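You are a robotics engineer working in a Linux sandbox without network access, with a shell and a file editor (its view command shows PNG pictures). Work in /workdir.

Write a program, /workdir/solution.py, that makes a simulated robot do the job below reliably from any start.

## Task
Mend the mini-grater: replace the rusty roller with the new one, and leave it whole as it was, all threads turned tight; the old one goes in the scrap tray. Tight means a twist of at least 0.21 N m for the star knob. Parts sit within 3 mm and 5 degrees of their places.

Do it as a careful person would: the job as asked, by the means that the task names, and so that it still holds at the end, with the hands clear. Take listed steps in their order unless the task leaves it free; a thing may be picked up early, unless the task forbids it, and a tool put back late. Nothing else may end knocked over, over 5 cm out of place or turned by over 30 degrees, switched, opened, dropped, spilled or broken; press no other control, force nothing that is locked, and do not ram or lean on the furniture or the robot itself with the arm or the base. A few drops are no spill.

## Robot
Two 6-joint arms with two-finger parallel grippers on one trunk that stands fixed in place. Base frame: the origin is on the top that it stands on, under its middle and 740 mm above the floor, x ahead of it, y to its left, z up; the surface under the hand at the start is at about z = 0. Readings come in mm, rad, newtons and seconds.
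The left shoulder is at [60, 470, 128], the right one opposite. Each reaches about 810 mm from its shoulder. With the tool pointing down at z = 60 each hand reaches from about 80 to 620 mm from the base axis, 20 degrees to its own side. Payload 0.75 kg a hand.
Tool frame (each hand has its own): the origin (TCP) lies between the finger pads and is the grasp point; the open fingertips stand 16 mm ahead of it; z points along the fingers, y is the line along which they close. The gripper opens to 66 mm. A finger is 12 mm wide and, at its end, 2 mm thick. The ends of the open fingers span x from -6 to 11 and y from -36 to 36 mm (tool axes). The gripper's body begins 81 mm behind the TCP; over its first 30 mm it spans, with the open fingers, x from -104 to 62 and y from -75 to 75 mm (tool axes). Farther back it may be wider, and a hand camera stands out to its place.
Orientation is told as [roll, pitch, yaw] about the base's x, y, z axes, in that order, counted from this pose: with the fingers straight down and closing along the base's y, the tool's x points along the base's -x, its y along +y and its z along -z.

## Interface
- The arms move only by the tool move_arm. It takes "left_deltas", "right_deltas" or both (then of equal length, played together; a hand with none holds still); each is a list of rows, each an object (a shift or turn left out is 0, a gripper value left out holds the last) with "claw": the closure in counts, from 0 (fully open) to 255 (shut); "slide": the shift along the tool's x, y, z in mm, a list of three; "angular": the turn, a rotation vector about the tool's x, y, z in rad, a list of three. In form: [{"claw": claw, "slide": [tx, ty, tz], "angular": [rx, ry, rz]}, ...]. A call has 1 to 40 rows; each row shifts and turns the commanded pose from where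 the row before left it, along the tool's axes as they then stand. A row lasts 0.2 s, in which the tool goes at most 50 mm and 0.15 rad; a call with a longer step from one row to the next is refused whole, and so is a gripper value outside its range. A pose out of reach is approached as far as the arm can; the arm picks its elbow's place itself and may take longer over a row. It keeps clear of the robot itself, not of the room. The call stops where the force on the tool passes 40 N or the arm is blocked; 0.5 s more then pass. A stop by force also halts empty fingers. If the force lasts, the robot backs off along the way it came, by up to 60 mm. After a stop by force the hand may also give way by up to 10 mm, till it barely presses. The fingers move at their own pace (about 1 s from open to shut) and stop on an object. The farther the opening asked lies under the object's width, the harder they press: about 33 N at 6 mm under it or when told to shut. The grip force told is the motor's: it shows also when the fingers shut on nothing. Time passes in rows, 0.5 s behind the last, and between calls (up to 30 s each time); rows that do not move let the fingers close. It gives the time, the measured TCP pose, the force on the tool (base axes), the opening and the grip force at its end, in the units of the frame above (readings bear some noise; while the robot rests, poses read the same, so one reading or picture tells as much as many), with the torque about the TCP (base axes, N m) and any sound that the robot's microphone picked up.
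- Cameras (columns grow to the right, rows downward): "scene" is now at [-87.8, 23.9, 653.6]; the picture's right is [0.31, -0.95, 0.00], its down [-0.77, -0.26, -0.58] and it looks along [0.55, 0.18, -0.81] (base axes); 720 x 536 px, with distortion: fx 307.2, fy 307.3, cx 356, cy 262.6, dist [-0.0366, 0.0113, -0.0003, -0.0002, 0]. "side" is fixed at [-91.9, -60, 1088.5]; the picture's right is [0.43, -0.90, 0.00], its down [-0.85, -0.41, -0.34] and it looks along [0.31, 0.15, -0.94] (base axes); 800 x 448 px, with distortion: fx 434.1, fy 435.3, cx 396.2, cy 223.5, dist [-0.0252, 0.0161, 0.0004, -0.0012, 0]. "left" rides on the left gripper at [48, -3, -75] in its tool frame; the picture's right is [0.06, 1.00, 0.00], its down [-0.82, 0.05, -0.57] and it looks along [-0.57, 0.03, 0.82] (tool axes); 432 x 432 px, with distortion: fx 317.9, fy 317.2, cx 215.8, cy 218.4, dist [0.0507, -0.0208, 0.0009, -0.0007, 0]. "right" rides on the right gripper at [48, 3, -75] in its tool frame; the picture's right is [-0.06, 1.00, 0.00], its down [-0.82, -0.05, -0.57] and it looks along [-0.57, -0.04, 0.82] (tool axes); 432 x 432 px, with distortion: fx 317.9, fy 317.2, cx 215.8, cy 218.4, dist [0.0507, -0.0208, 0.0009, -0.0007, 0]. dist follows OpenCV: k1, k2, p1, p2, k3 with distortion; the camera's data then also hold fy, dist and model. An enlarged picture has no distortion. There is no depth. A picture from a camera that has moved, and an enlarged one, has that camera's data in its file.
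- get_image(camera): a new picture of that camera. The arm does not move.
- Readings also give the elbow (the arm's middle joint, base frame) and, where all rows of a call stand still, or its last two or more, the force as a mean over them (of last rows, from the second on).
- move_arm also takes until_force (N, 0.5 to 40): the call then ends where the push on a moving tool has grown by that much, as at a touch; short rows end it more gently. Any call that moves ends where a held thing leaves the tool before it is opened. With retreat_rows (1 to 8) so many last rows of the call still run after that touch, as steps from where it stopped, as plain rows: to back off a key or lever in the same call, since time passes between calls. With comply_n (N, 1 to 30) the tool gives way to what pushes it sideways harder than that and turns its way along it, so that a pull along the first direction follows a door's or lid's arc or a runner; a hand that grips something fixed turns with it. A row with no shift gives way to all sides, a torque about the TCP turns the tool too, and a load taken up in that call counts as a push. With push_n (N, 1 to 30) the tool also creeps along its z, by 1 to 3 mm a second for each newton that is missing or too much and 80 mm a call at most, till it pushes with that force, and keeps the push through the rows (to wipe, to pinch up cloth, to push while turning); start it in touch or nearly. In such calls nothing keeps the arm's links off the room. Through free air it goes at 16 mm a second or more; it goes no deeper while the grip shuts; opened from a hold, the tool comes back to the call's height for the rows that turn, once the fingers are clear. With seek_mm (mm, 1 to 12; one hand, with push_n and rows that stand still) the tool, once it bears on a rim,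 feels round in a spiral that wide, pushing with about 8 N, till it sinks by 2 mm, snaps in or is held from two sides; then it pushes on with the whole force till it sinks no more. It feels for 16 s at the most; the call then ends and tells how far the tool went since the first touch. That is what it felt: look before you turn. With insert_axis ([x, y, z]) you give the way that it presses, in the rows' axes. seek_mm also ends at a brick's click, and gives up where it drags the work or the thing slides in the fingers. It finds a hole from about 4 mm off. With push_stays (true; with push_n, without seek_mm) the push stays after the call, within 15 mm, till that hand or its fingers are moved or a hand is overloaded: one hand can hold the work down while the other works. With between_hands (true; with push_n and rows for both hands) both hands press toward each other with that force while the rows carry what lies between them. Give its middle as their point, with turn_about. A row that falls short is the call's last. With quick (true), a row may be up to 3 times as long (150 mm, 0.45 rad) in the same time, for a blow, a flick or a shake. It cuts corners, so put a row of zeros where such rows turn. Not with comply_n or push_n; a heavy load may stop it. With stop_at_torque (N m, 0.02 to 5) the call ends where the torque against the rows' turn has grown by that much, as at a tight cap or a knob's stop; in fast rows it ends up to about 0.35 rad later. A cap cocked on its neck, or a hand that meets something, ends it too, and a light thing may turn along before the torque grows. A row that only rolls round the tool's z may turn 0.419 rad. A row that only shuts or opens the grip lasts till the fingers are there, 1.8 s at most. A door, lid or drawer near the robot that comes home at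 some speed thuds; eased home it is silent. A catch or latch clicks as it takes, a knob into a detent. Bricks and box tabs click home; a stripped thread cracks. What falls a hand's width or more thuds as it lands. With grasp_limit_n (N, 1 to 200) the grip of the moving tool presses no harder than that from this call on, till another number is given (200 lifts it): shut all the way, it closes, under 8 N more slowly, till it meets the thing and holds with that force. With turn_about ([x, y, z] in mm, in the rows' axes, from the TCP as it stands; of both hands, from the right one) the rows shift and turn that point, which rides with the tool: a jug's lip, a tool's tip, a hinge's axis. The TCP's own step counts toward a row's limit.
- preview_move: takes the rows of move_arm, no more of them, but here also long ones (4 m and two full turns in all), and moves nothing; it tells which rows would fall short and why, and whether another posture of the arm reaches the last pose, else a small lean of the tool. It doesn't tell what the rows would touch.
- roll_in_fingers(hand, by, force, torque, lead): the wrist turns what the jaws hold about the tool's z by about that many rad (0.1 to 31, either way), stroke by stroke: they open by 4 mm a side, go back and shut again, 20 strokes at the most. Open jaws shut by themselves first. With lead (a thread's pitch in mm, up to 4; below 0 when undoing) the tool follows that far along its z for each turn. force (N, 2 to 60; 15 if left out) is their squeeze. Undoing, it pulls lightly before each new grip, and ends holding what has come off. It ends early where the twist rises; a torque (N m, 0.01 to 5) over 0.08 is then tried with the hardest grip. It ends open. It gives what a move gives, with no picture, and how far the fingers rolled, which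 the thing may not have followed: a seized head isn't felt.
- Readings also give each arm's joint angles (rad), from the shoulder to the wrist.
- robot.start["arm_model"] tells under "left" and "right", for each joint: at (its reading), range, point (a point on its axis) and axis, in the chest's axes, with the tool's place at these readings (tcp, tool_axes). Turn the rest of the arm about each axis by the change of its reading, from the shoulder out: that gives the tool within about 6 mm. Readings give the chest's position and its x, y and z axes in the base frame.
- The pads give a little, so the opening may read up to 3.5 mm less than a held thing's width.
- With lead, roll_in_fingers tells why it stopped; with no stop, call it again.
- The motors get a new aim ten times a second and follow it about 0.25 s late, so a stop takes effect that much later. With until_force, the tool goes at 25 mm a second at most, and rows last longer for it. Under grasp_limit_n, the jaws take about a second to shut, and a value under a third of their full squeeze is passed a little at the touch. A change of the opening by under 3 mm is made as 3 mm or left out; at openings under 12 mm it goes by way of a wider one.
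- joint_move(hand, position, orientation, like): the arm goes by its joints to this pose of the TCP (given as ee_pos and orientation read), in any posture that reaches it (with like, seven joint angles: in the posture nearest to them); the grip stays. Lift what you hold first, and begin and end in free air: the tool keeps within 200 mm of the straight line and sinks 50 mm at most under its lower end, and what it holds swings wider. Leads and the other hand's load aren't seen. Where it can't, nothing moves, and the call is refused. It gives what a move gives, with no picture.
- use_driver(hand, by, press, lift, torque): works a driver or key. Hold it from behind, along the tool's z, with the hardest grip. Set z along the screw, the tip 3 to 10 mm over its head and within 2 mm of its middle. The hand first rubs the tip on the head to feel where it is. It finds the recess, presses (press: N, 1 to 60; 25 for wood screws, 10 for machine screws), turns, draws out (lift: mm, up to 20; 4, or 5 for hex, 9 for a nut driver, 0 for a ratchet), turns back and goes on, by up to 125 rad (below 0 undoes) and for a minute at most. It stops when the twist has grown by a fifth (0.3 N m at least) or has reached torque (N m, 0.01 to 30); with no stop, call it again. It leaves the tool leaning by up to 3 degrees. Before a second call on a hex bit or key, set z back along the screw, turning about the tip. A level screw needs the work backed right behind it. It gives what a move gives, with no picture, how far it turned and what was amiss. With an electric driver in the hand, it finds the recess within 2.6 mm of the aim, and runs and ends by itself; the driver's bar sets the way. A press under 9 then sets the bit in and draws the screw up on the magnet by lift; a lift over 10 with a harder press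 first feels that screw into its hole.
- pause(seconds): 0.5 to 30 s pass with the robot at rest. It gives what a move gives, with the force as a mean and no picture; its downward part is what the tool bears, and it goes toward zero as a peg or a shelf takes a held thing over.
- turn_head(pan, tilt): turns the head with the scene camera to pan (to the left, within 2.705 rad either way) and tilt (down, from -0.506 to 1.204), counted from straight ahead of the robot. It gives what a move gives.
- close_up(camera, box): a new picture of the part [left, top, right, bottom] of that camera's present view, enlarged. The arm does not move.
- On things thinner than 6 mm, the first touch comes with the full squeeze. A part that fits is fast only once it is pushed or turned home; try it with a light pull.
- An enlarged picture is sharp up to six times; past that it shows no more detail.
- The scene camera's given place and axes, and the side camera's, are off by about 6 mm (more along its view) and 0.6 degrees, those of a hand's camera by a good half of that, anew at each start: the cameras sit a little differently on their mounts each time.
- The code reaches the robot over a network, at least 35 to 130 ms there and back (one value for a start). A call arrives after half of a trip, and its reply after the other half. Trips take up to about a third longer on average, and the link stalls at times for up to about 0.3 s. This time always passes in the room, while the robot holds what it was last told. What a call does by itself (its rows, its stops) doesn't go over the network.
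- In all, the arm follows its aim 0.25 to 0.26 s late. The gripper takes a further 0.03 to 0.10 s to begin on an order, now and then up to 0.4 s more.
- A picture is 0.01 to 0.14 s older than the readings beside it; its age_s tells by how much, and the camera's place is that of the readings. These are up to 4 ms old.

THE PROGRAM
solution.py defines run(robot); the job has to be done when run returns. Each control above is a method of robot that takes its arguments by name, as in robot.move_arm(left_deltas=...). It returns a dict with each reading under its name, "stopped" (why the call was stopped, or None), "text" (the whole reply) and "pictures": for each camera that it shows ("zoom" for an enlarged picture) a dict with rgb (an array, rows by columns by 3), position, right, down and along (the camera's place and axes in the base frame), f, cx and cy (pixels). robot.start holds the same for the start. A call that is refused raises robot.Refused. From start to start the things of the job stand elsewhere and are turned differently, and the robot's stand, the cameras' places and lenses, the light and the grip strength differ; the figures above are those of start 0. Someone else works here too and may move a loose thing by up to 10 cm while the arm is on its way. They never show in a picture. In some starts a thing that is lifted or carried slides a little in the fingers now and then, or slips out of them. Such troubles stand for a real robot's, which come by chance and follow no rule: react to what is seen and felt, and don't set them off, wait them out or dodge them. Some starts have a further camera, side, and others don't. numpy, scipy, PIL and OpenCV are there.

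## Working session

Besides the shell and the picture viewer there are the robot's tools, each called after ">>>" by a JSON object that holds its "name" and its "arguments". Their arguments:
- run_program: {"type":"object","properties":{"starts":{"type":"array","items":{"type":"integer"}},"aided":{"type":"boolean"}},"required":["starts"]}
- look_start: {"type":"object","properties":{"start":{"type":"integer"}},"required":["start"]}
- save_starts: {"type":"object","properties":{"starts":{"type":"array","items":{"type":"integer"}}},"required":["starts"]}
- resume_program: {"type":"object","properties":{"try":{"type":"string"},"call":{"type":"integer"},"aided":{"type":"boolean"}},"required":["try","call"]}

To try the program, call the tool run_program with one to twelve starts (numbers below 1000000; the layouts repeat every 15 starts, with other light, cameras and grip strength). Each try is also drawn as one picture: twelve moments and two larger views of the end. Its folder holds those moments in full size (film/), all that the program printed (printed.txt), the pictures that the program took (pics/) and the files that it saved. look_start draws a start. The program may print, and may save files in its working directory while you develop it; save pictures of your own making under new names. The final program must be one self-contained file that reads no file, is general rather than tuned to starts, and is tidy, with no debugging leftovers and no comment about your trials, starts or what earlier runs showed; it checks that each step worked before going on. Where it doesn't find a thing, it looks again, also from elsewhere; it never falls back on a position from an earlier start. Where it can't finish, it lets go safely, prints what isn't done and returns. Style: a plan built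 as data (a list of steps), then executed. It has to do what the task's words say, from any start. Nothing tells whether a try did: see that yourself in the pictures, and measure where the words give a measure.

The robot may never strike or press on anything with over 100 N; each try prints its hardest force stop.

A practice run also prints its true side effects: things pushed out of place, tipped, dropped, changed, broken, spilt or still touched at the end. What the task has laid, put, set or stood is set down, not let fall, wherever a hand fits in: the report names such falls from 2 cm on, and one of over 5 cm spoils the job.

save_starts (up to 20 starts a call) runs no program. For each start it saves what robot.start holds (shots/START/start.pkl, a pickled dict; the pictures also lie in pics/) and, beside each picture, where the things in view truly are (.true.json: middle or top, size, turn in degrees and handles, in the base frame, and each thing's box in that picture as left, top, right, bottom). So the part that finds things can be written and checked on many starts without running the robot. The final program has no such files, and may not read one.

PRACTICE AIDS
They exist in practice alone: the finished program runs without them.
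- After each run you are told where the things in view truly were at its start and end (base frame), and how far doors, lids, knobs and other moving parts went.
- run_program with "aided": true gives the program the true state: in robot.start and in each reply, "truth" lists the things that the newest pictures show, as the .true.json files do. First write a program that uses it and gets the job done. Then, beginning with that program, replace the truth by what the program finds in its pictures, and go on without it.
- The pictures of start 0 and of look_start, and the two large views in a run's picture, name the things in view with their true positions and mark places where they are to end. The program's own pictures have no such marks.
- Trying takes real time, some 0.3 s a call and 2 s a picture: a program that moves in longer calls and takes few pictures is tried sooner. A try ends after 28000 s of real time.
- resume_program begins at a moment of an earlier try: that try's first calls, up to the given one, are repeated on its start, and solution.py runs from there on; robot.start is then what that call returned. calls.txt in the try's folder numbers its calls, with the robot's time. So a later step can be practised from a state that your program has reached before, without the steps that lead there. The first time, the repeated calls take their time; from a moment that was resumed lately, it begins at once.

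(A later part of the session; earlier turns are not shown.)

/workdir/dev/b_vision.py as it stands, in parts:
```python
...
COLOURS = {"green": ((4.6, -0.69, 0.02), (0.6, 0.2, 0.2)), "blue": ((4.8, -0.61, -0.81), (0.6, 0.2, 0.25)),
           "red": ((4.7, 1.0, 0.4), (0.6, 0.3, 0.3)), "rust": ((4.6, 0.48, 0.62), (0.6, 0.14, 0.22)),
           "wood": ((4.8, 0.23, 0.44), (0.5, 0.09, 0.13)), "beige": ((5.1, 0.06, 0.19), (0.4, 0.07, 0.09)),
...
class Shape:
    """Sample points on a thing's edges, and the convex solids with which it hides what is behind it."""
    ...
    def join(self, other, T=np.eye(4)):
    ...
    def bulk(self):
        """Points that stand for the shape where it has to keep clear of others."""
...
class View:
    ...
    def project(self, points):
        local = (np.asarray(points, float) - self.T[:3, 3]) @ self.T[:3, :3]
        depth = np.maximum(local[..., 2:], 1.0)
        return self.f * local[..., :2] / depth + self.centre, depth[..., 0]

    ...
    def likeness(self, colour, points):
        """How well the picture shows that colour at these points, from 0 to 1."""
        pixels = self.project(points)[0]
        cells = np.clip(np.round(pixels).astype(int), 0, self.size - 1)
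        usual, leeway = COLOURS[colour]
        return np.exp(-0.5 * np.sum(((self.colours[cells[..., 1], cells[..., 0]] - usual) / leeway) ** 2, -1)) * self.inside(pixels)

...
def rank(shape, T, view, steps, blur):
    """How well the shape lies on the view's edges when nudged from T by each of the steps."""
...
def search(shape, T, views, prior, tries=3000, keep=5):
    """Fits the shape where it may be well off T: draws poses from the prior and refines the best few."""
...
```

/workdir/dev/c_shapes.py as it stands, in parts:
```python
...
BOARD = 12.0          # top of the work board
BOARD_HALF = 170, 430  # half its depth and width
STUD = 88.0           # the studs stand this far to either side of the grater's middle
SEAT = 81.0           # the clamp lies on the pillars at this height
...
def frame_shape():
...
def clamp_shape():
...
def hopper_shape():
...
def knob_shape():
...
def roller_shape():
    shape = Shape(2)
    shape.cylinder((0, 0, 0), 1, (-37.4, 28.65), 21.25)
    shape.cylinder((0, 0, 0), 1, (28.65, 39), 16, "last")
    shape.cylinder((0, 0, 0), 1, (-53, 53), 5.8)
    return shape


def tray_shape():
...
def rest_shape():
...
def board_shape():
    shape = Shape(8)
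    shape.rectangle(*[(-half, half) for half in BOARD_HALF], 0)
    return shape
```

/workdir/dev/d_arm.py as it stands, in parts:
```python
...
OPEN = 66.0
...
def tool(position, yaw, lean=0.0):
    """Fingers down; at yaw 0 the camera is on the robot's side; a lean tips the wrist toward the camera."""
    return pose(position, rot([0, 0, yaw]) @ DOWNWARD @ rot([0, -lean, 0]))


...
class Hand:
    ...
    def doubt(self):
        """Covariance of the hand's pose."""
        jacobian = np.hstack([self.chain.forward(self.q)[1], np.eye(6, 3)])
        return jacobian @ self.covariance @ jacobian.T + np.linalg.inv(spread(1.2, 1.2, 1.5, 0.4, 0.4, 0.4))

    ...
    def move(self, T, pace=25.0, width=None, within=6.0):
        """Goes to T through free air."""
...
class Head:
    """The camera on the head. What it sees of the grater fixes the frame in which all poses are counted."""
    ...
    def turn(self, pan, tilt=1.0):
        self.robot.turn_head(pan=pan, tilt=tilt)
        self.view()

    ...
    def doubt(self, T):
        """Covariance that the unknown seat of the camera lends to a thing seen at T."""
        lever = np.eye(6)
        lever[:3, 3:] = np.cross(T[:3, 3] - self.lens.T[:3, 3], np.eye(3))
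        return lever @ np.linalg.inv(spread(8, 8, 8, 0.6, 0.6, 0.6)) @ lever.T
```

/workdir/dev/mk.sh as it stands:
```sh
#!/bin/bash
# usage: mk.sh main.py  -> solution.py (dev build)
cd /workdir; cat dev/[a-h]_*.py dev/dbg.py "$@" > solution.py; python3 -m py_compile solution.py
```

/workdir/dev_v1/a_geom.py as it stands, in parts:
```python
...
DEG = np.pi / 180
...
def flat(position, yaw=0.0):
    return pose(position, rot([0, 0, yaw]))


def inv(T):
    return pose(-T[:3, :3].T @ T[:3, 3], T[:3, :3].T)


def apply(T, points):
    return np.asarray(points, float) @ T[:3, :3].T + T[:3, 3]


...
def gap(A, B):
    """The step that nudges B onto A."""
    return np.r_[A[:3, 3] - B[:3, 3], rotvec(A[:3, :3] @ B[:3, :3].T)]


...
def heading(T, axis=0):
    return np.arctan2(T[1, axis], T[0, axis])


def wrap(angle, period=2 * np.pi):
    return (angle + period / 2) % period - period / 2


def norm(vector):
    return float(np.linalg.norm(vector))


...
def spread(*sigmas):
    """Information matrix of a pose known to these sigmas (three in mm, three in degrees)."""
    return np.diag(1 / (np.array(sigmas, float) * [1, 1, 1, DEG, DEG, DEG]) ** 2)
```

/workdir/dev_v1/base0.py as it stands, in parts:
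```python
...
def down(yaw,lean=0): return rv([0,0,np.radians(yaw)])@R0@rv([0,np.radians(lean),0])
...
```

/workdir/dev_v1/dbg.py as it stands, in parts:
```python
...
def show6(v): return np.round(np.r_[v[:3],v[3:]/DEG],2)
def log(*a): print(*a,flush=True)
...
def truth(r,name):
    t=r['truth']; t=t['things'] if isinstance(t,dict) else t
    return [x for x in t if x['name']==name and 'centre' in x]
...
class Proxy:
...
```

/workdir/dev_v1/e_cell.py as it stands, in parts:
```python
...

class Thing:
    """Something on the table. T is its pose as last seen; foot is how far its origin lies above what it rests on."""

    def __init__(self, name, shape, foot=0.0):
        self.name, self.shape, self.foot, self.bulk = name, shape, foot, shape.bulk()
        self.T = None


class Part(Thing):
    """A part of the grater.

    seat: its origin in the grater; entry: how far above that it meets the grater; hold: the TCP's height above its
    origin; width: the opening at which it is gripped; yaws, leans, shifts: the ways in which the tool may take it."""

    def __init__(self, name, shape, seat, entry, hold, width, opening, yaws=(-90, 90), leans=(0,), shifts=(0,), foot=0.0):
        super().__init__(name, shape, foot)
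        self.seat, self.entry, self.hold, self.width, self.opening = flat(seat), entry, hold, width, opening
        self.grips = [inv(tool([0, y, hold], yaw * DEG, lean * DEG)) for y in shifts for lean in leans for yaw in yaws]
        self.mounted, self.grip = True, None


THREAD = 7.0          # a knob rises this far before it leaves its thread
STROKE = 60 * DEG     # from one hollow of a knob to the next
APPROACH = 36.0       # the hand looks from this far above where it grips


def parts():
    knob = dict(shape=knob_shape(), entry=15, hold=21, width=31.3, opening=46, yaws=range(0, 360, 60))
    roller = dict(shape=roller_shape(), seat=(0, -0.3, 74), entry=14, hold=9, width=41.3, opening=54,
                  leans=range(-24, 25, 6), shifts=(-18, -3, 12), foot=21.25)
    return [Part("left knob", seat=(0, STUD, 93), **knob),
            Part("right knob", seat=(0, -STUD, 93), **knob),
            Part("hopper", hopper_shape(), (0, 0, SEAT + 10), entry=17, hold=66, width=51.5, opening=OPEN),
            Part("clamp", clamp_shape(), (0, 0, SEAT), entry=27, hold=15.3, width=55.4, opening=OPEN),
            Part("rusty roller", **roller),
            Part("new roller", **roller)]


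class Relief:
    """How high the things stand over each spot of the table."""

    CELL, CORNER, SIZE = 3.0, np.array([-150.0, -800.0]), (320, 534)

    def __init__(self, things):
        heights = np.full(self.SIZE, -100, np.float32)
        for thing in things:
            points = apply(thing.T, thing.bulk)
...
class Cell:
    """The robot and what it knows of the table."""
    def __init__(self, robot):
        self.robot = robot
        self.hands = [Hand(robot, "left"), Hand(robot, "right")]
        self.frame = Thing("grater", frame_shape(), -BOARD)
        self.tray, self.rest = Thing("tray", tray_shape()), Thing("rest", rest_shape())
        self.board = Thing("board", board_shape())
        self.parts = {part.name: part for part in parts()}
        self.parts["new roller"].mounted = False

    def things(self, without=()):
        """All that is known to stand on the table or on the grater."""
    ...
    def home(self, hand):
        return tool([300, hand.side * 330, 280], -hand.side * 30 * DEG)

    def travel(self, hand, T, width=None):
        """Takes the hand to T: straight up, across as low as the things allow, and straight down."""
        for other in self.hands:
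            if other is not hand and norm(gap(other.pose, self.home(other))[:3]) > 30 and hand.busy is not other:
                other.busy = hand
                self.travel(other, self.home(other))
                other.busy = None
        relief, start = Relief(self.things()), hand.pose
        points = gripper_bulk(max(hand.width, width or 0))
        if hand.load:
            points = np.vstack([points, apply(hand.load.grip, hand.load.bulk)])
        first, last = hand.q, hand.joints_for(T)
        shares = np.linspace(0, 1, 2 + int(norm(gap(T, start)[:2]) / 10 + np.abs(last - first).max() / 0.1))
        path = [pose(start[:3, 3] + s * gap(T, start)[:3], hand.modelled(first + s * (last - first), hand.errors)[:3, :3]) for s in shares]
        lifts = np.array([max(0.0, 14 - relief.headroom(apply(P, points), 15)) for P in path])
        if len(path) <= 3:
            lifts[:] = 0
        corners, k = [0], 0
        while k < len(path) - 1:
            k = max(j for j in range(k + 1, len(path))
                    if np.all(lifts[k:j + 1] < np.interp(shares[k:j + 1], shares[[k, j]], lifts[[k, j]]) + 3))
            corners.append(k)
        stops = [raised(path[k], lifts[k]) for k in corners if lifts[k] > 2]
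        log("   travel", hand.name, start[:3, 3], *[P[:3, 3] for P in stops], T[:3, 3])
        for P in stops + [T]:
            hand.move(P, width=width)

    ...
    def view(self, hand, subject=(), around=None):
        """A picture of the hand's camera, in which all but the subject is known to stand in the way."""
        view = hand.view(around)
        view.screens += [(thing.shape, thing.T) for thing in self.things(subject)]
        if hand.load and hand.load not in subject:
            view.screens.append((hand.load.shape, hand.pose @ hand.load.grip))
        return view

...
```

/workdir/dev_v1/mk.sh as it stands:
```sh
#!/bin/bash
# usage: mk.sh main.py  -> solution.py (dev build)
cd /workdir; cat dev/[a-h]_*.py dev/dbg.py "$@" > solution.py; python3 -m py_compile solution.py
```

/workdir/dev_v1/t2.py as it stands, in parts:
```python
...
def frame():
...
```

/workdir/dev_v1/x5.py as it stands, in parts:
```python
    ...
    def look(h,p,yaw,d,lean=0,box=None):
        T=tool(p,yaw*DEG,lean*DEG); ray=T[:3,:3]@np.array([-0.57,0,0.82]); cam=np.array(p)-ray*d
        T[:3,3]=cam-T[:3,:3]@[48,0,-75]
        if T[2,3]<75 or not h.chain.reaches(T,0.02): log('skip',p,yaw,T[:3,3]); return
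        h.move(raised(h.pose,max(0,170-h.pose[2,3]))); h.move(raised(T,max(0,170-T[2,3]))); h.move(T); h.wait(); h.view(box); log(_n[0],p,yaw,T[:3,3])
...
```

```bash
cd /workdir; python3 - <<'E'
p='dev/b_vision.py'; s=open(p).read()
s=s.replace('"red": ((4.7, 1.0, 0.4), (0.6, 0.3, 0.3)), "rust": ((4.6, 0.48, 0.62), (0.6, 0.14, 0.22))','"red": ((4.9, 0.9, 0.4), (0.6, 0.3, 0.25)), "rust": ((4.6, 0.38, 0.5), (0.6, 0.1, 0.18))')
open(p,'w').write(s)

p='dev/e_cell.py'; s=open(p).read()
a=s.index('class Thing:'); b=s.index('class Relief:')
s=s[:a]+'''class Thing:
    """Something on the table. T is its pose as last seen.

    paint: points that show each of its colours; foot: how far its origin lies above what it rests on;
    period: the turn after which it looks the same."""

    def __init__(self, name, shape, paint=None, foot=0.0, period=180):
        self.name, self.shape, self.paint, self.foot, self.period = name, shape, paint or {}, foot, period * DEG
        self.bulk, self.T = shape.bulk(), None

    def tint(self, view, T, shifts=np.zeros((1, 3))):
        """How well the view shows the thing's colours where it would stand at T, shifted by each of the shifts."""
        shares = [view.likeness(colour, apply(T, points) + shifts[:, None]).mean(1) for colour, points in self.paint.items()]
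        return np.average(shares, 0, [len(points) for points in self.paint.values()]) if shares else np.full(len(shifts), 0.5)


class Part(Thing):
    """A part of the grater.

    seat: its origin in the grater; entry: how far above that it meets the grater; hold: the TCP's height above its
    origin; width: the opening at which it is gripped; yaws, leans, shifts: the ways in which the tool may take it."""

    def __init__(self, name, shape, seat, entry, hold, width, opening, yaws=(-90, 90), leans=(0,), shifts=(0,), **looks):
        super().__init__(name, shape, **looks)
        self.seat, self.entry, self.hold, self.width, self.opening = flat(seat), entry, hold, width, opening
        self.grips = [inv(tool([0, y, hold], yaw * DEG, lean * DEG)) for y in shifts for lean in leans for yaw in yaws]
        self.mounted, self.grip = True, None


THREAD = 7.0          # a knob rises this far before it leaves its thread
STROKE = 60 * DEG     # the wrist turns a knob this far between two grips
APPROACH = 36.0       # the hand looks from this far above where it grips
WORKPLACE = np.array([[100.0, -680.0], [540.0, 680.0]])   # the corners of the part of the table that the hands reach


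def lattice(xs, ys, z):
    return [(x, y, z) for x in xs for y in ys]


def parts():
    knob = dict(shape=knob_shape(), entry=15, hold=21, width=31.3, opening=46, yaws=range(0, 360, 60),
                paint={"black": lattice((-8, 0, 8), (-8, 0, 8), 16)}, period=60)
    roller = dict(shape=roller_shape(), seat=(0, -0.3, 74), entry=14, hold=9, width=41.3, opening=54,
                  leans=range(-24, 25, 6), shifts=(-18, -3, 12), foot=21.25, period=360)
    drum, gear = lattice((-8, 8), (-24, -4, 14), 8), lattice((-9, 0, 9), (35,), 11)
    return [Part("left knob", seat=(0, STUD, 93), **knob),
            Part("right knob", seat=(0, -STUD, 93), **knob),
            Part("hopper", hopper_shape(), (0, 0, SEAT + 10), entry=17, hold=66, width=51.5, opening=OPEN),
            Part("clamp", clamp_shape(), (0, 0, SEAT), entry=27, hold=15.3, width=55.4, opening=OPEN,
                 paint={"red": lattice((-16, 16), (-90, -55, 55, 90), 10)}),
            Part("rusty roller", paint={"rust": drum, "yellow": gear}, **roller),
            Part("new roller", paint={"white": drum, "yellow": gear}, **roller)]


'''+s[b:]
a=s.index('        self.frame = Thing('); b=s.index('        self.parts = {')
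s=s[:a]+'''        self.head = Head(robot)
        green = lattice((-40,), (-100, -60, 60, 100), 25) + lattice((120,), (-105, 105), 25) + lattice((94,), (-55, 25), 94)
        self.frame = Thing("grater", frame_shape(), {"green": green}, -BOARD, 360)
        self.board = Thing("board", board_shape(), {"beige": lattice((-150, 150), range(-400, 401, 200), 0)})
        self.tray = Thing("tray", tray_shape(), {"blue": lattice((-25, 25), (-55, 0, 55), 15)})
        self.rest = Thing("roller rest", rest_shape(), {"wood": lattice((-20, 20), (-50, 0, 50), 5)})
'''+s[b:]
a=s.index('        for other in self.hands:\n            if other is not hand'); b=s.index('        relief, start = Relief')
s=s[:a]+'''        for other in self.hands:
            if other is not hand:
                self.park(other)
        self.route(hand, T, width)

    def park(self, hand):
        if norm(gap(hand.pose, self.home(hand))[:3]) > 30:
            self.route(hand, self.home(hand))

    def route(self, hand, T, width=None):
'''+s[b:]
s=s.replace('''        """Takes the hand to T: straight up, across as low as the things allow, and straight down."""''','''        """Takes the hand to T, with the other one out of the way."""''')
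s=s.replace('''    def route(self, hand, T, width=None):
''','''    def route(self, hand, T, width=None):
        """Takes the hand to T: straight up, across as low as the things allow, and straight down."""
''')
open(p,'w').write(s)
E
cat > dev/f_find.py <<'E'

# ---------------------------------------------------------------- finding things

def ground(cell, points):
    """The height of the board or the table under these points."""
    if cell.board.T is None:
        return np.full(len(points), BOARD)
    local = np.abs(apply(inv(cell.board.T), np.column_stack([points[:, :2], np.zeros(len(points))])))
    return BOARD * np.all(local[:, :2] < BOARD_HALF, 1)


def guesses(cell, thing, view, area, count=4):
    """The likeliest poses of a thing within the area, by its colours and edges in the view."""
    radius = np.linalg.norm(thing.bulk[:, :2], axis=1).max()
    pitch = np.clip(radius / 5, 4, 10)
    places = np.mgrid[area[0, 0]:area[1, 0]:pitch, area[0, 1]:area[1, 1]:pitch].reshape(2, -1).T
    places = np.column_stack([places, ground(cell, places) + thing.foot])
    blur = int(np.clip(2 * round(0.6 * pitch * view.f / view.project(places.mean(0))[1]), 4, 16))
    options = []
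    for yaw in np.arange(0, thing.period, 1.2 * pitch / radius):
        tints = thing.tint(view, flat([0, 0, 0], yaw), places)
        likely = np.argsort(-tints)[:400 if thing.paint else None]
        middle = places[likely[0]] if thing.paint else places.mean(0)
        steps = np.column_stack([places[likely] - middle, np.zeros((len(likely), 3))])
        merits = rank(thing.shape, flat(middle, yaw), view, steps, blur) + 0.4 * tints[likely]
        options += [(merits[k], flat(places[likely[k]], yaw)) for k in np.argsort(-merits)[:8]]
    chosen = []
    for _, T in sorted(options, key=lambda option: -option[0]):
        if all(norm(gap(T, P)[:2]) + radius * abs(wrap(gap(T, P)[5], thing.period)) > 4 * pitch for P in chosen):
            chosen.append(T)
            if len(chosen) == count:
                break
    return chosen


def find(cell, thing, look, area=WORKPLACE, doubt=lambda T: 0):
    """Looks for a thing within the area, then closer at the best guesses; gives its pose, or None.

    look gives a view of some points; doubt tells how far off that view may place a thing."""
    def fit_in(view, T, off):
        turned = off / np.linalg.norm(thing.bulk[:, :2], axis=1).max() / DEG
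        tilted = 3 if isinstance(thing, Part) else 0.3
        prior = np.linalg.inv(np.linalg.inv(spread(off, off, 2, tilted, tilted, turned)) + doubt(T))
        fit = search(thing.shape, T, [view], prior, tries=1500, keep=3)
        return (fit.score + 0.4 * thing.tint(view, fit.T)[0]) * (fit.count > 30), fit

    def screened(view):
        view.screens += [(other.shape, other.T) for other in cell.things([thing]) if other is not cell.frame or not thing is cell.frame]
        return view

    wide = screened(look(np.array(lattice(area[:, 0], area[:, 1], 0) + lattice(area[:, 0], area[:, 1], 100))))
    rough = sorted((fit_in(wide, T, 7) for T in guesses(cell, thing, wide, area)), key=lambda option: -option[0])
    close = [fit_in(screened(look(apply(fit.T, thing.bulk))), fit.T, 3) for merit, fit in rough[:2] if merit > rough[0][0] - 0.15]
    log("   find", thing.name, [round(m, 2) for m, _ in rough], [(round(m, 2), round(f.score, 2), f.count) for m, f in close])
    merit, fit = max(close, key=lambda option: option[0])
    return fit.T if merit > 0.8 and fit.score > 0.55 else None
E
cat > dev/y3.py <<'E'
import time
def run(robot):
    robot=Proxy(robot); cell=Cell(robot)
    for h in cell.hands: h.move(cell.home(h))
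    cell.head.turn(0.0); t0=time.time()
    F=Thing('grater',Shape().join(cell.frame.shape).join(cell.parts['hopper'].shape,cell.parts['hopper'].seat).join(cell.parts['clamp'].shape,cell.parts['clamp'].seat),cell.frame.paint,-BOARD,360)
    T=find(cell,F,cell.head.view,doubt=cell.head.doubt)
    cell.frame.T=flat([T[0,3],T[1,3],0],heading(T))
    cam=cell.frame.T@inv(T)@cell.head.lens.T; cell.head.mount=inv(cell.head.lens.T)@cam; cell.head.lens.T=cam
    st=LAST['moved']; c=truth(st,'steel hopper')[0]['centre']; G=flat([c[0],c[1],0]); log('G',show6(gap(T,G)),time.time()-t0)
    r=truth(st,'new roller')[0]
    for th,TT in ((cell.board,G@flat([70,0,12])),(cell.tray,G@flat([-20,270,12])),(cell.rest,G@flat([0,-250,12])),(cell.parts['new roller'],flat(r['centre'],(r['yaw']+90)*DEG))):
        th.T=find(cell,th,cell.head.view)
        if th.T is None: log('NOT FOUND'); continue
        e=gap(G@inv(cell.frame.T)@th.T,TT); e[5]=wrap(e[5],th.period); log(th.name,show6(e),round(time.time()-t0))
E
dev/mk.sh dev/y3.py
```

```text
(no output)
```

>>> {"name": "run_program", "arguments": {"starts": [1,4,5], "aided": true}}

```text
start 1: the program ran to its end; ended at 24 s after 18 calls; force stops 0; side effects: none; picture: runs/035_start1/film.png
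truly, at the start (base frame, mm): new roller middle [180.0, -172.0, 33.0], turned 163.0 degrees; red bearing clamp middle [265.0, 120.0, 86.0], turned -90.0 degrees; steel hopper middle [265.0, 120.0, 128.0], turned -90.0 degrees; star knob middle [265.0, 208.0, 104.0], turned -90.0 degrees; star knob middle [265.0, 32.0, 104.0], turned -90.0 degrees; rusty roller middle [266.0, 120.0, 74.0], turned -90.0 degrees; scrap tray top [245.0, 390.0, 16.0], turned -90.0 degrees; scrap tray middle [245.0, 390.0, 25.0], turned -90.0 degrees; grater leaflet middle [629.0, 409.0, 133.0], turned -88.0 degrees; green grater frame middle [307.0, 120.0, 60.0], turned -90.0 degrees; beige work board middle [335.0, 120.0, 6.0], turned -90.0 degrees
truly, at the end (base frame, mm): new roller middle [180.0, -172.0, 33.0], turned 163.0 degrees; red bearing clamp middle [265.0, 120.0, 86.0], turned -90.0 degrees; steel hopper middle [265.0, 120.0, 128.0], turned -90.0 degrees; star knob middle [265.0, 208.0, 104.0], turned -90.0 degrees; star knob middle [265.0, 32.0, 104.0], turned -90.0 degrees; rusty roller middle [266.0, 120.0, 74.0], turned -90.0 degrees; scrap tray top [245.0, 390.0, 16.0], turned -90.0 degrees; scrap tray middle [245.0, 390.0, 25.0], turned -90.0 degrees; green grater frame middle [307.0, 120.0, 60.0], turned -90.0 degrees; roller rest middle [265.0, -130.0, 29.0], turned -90.0 degrees; beige work board middle [335.0, 120.0, 6.0], turned -90.0 degrees; grater leaflet middle [629.0, 409.0, 133.0], turned -88.0 degrees
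   find grater [np.float64(1.09), np.float64(1.08), np.float64(1.07), np.float64(0.54)] [(np.float64(1.15), 0.85, 1290), (np.float64(1.14), 0.84, 1290)]
G [-6.59 -1.84 -2.12 -0.06  0.23 -0.32] 18.347606658935547
   find board [np.float64(1.3), np.float64(1.3), np.float64(1.3), np.float64(1.3)] [(np.float64(1.26), 0.94, 298), (np.float64(1.25), 0.94, 298)]
board [-2.94  0.74  0.67 -0.2  -0.68 -0.16] 33
   find tray [np.float64(1.3), np.float64(1.3), np.float64(0.68), np.float64(0.59)] [(np.float64(1.22), 0.96, 140), (np.float64(1.22), 0.97, 140)]
tray [ 2.99  3.41 -3.77  0.35  0.22 -0.03] 41
   find roller rest [np.float64(1.0), np.float64(0.75), np.float64(0.71), np.float64(0.7)] [(np.float64(1.14), 0.81, 309)]
roller rest [ 1.39 -0.73 -2.43 -0.06 -0.04 -0.07] 47
   find new roller [np.float64(0.81), np.float64(0.69), np.float64(0.65), np.float64(0.65)] [(np.float64(1.11), 0.85, 245), (np.float64(0.41), 0.29, 220)]
new roller [ 0.25 -0.11 -0.47  0.41  0.79 -0.35] 57

start 4: the program ran to its end; ended at 25 s after 18 calls; force stops 0; side effects: none; picture: runs/035_start4/film.png
truly, at the start (base frame, mm): new roller middle [222.0, -342.0, 36.0], turned 38.0 degrees; red bearing clamp middle [265.0, -80.0, 86.0], turned -90.0 degrees; steel hopper middle [265.0, -80.0, 128.0], turned -90.0 degrees; star knob middle [265.0, 8.0, 104.0], turned -90.0 degrees; star knob middle [265.0, -168.0, 104.0], turned -90.0 degrees; rusty roller middle [266.0, -80.0, 74.0], turned -90.0 degrees; scrap tray top [245.0, 190.0, 16.0], turned -90.0 degrees; green grater frame middle [307.0, -80.0, 60.0], turned -90.0 degrees; roller rest middle [265.0, -330.0, 29.0], turned -90.0 degrees; beige work board middle [335.0, -80.0, 6.0], turned -90.0 degrees; scrap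 tray middle [245.0, 190.0, 25.0], turned -90.0 degrees
truly, at the end (base frame, mm): new roller middle [222.0, -342.0, 36.0], turned 38.0 degrees; red bearing clamp middle [265.0, -80.0, 86.0], turned -90.0 degrees; steel hopper middle [265.0, -80.0, 128.0], turned -90.0 degrees; star knob middle [265.0, 8.0, 104.0], turned -90.0 degrees; star knob middle [265.0, -168.0, 104.0], turned -90.0 degrees; rusty roller middle [266.0, -80.0, 74.0], turned -90.0 degrees; scrap tray top [245.0, 190.0, 16.0], turned -90.0 degrees; roller rest middle [265.0, -330.0, 29.0], turned -90.0 degrees; scrap tray middle [245.0, 190.0, 25.0], turned -90.0 degrees; green grater frame middle [307.0, -80.0, 60.0], turned -90.0 degrees; beige work board middle [335.0, -80.0, 6.0], turned -90.0 degrees; grater leaflet middle [632.0, 172.0, 133.0], turned -90.0 degrees
   find grater [np.float64(1.08), np.float64(1.07), np.float64(1.07), np.float64(0.57)] [(np.float64(1.09), 0.83, 1243), (np.float64(1.09), 0.83, 1243)]
G [ 9.61 -1.86  1.   -0.56 -0.82  0.01] 17.84273672103882
   find board [np.float64(1.31), np.float64(1.31), np.float64(1.31), np.float64(1.3)] [(np.float64(1.29), 0.97, 298), (np.float64(1.28), 0.96, 298)]
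board [-2.87 -0.36  0.48  1.09  0.17  0.08] 32
   find tray [np.float64(1.29), np.float64(1.29), np.float64(0.7), np.float64(0.6)] [(np.float64(1.22), 0.97, 140), (np.float64(1.22), 0.98, 140)]
tray [ 1.9   1.64 -2.    0.39  0.28  0.3 ] 40
   find roller rest [np.float64(0.69), np.float64(0.67), np.float64(0.61), np.float64(0.48)] [(np.float64(0.58), 0.24, 306), (np.float64(0.44), 0.16, 305)]
NOT FOUND
   find new roller [np.float64(1.22), np.float64(1.03), np.float64(0.93), np.float64(0.54)] [(np.float64(1.18), 0.83, 221)]
new roller [ 2.04 -1.24 -1.76  6.44 -6.95  1.36] 55

start 5: the program ran to its end; ended at 24 s after 17 calls; force stops 0; side effects: none; picture: runs/035_start5/film.png
truly, at the start (base frame, mm): new roller middle [215.0, -326.0, 36.0], turned 31.0 degrees; red bearing clamp middle [265.0, -80.0, 86.0], turned -90.0 degrees; steel hopper middle [265.0, -80.0, 128.0], turned -90.0 degrees; star knob middle [265.0, 8.0, 104.0], turned -90.0 degrees; star knob middle [265.0, -168.0, 104.0], turned -90.0 degrees; rusty roller middle [266.0, -80.0, 74.0], turned -90.0 degrees; scrap tray top [245.0, 190.0, 16.0], turned -90.0 degrees; green grater frame middle [307.0, -80.0, 60.0], turned -90.0 degrees; roller rest middle [265.0, -330.0, 29.0], turned -90.0 degrees; beige work board middle [335.0, -80.0, 6.0], turned -90.0 degrees; scrap tray middle [245.0, 190.0, 25.0], turned -90.0 degrees
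truly, at the end (base frame, mm): new roller middle [215.0, -326.0, 36.0], turned 31.0 degrees; red bearing clamp middle [265.0, -80.0, 86.0], turned -90.0 degrees; steel hopper middle [265.0, -80.0, 128.0], turned -90.0 degrees; star knob middle [265.0, 8.0, 104.0], turned -90.0 degrees; star knob middle [265.0, -168.0, 104.0], turned -90.0 degrees; rusty roller middle [266.0, -80.0, 74.0], turned -90.0 degrees; scrap tray top [245.0, 190.0, 16.0], turned -90.0 degrees; roller rest middle [265.0, -330.0, 29.0], turned -90.0 degrees; scrap tray middle [245.0, 190.0, 25.0], turned -90.0 degrees; green grater frame middle [307.0, -80.0, 60.0], turned -90.0 degrees; beige work board middle [335.0, -80.0, 6.0], turned -90.0 degrees; grater leaflet middle [631.0, 115.0, 133.0], turned -89.0 degrees
   find grater [np.float64(1.12), np.float64(1.11), np.float64(1.11), np.float64(0.57)] [(np.float64(1.13), 0.85, 1243), (np.float64(1.14), 0.86, 1242)]
G [-0.03 11.99  0.62  0.17 -0.15 -0.28] 18.31063723564148
   find board [np.float64(1.31), np.float64(1.31), np.float64(1.31), np.float64(1.0)] [(np.float64(1.3), 0.97, 298), (np.float64(1.29), 0.97, 298)]
board [-2.82 -0.43  0.35  0.13 -0.68  0.1 ] 32
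   find tray [np.float64(1.28), np.float64(0.75), np.float64(0.71), np.float64(0.65)] [(np.float64(1.22), 0.96, 140)]
tray [ 1.69  1.76 -1.78  0.21  0.41  0.26] 38
   find roller rest [np.float64(0.7), np.float64(0.66), np.float64(0.64), np.float64(0.62)] [(np.float64(0.54), 0.17, 312), (np.float64(0.57), 0.23, 306)]
NOT FOUND
   find new roller [np.float64(1.14), np.float64(0.93), np.float64(0.57), np.float64(0.39)] [(np.float64(1.2), 0.85, 193)]
new roller [ 2.49 -1.66 -3.38  3.49 -7.07  1.15] 53
```

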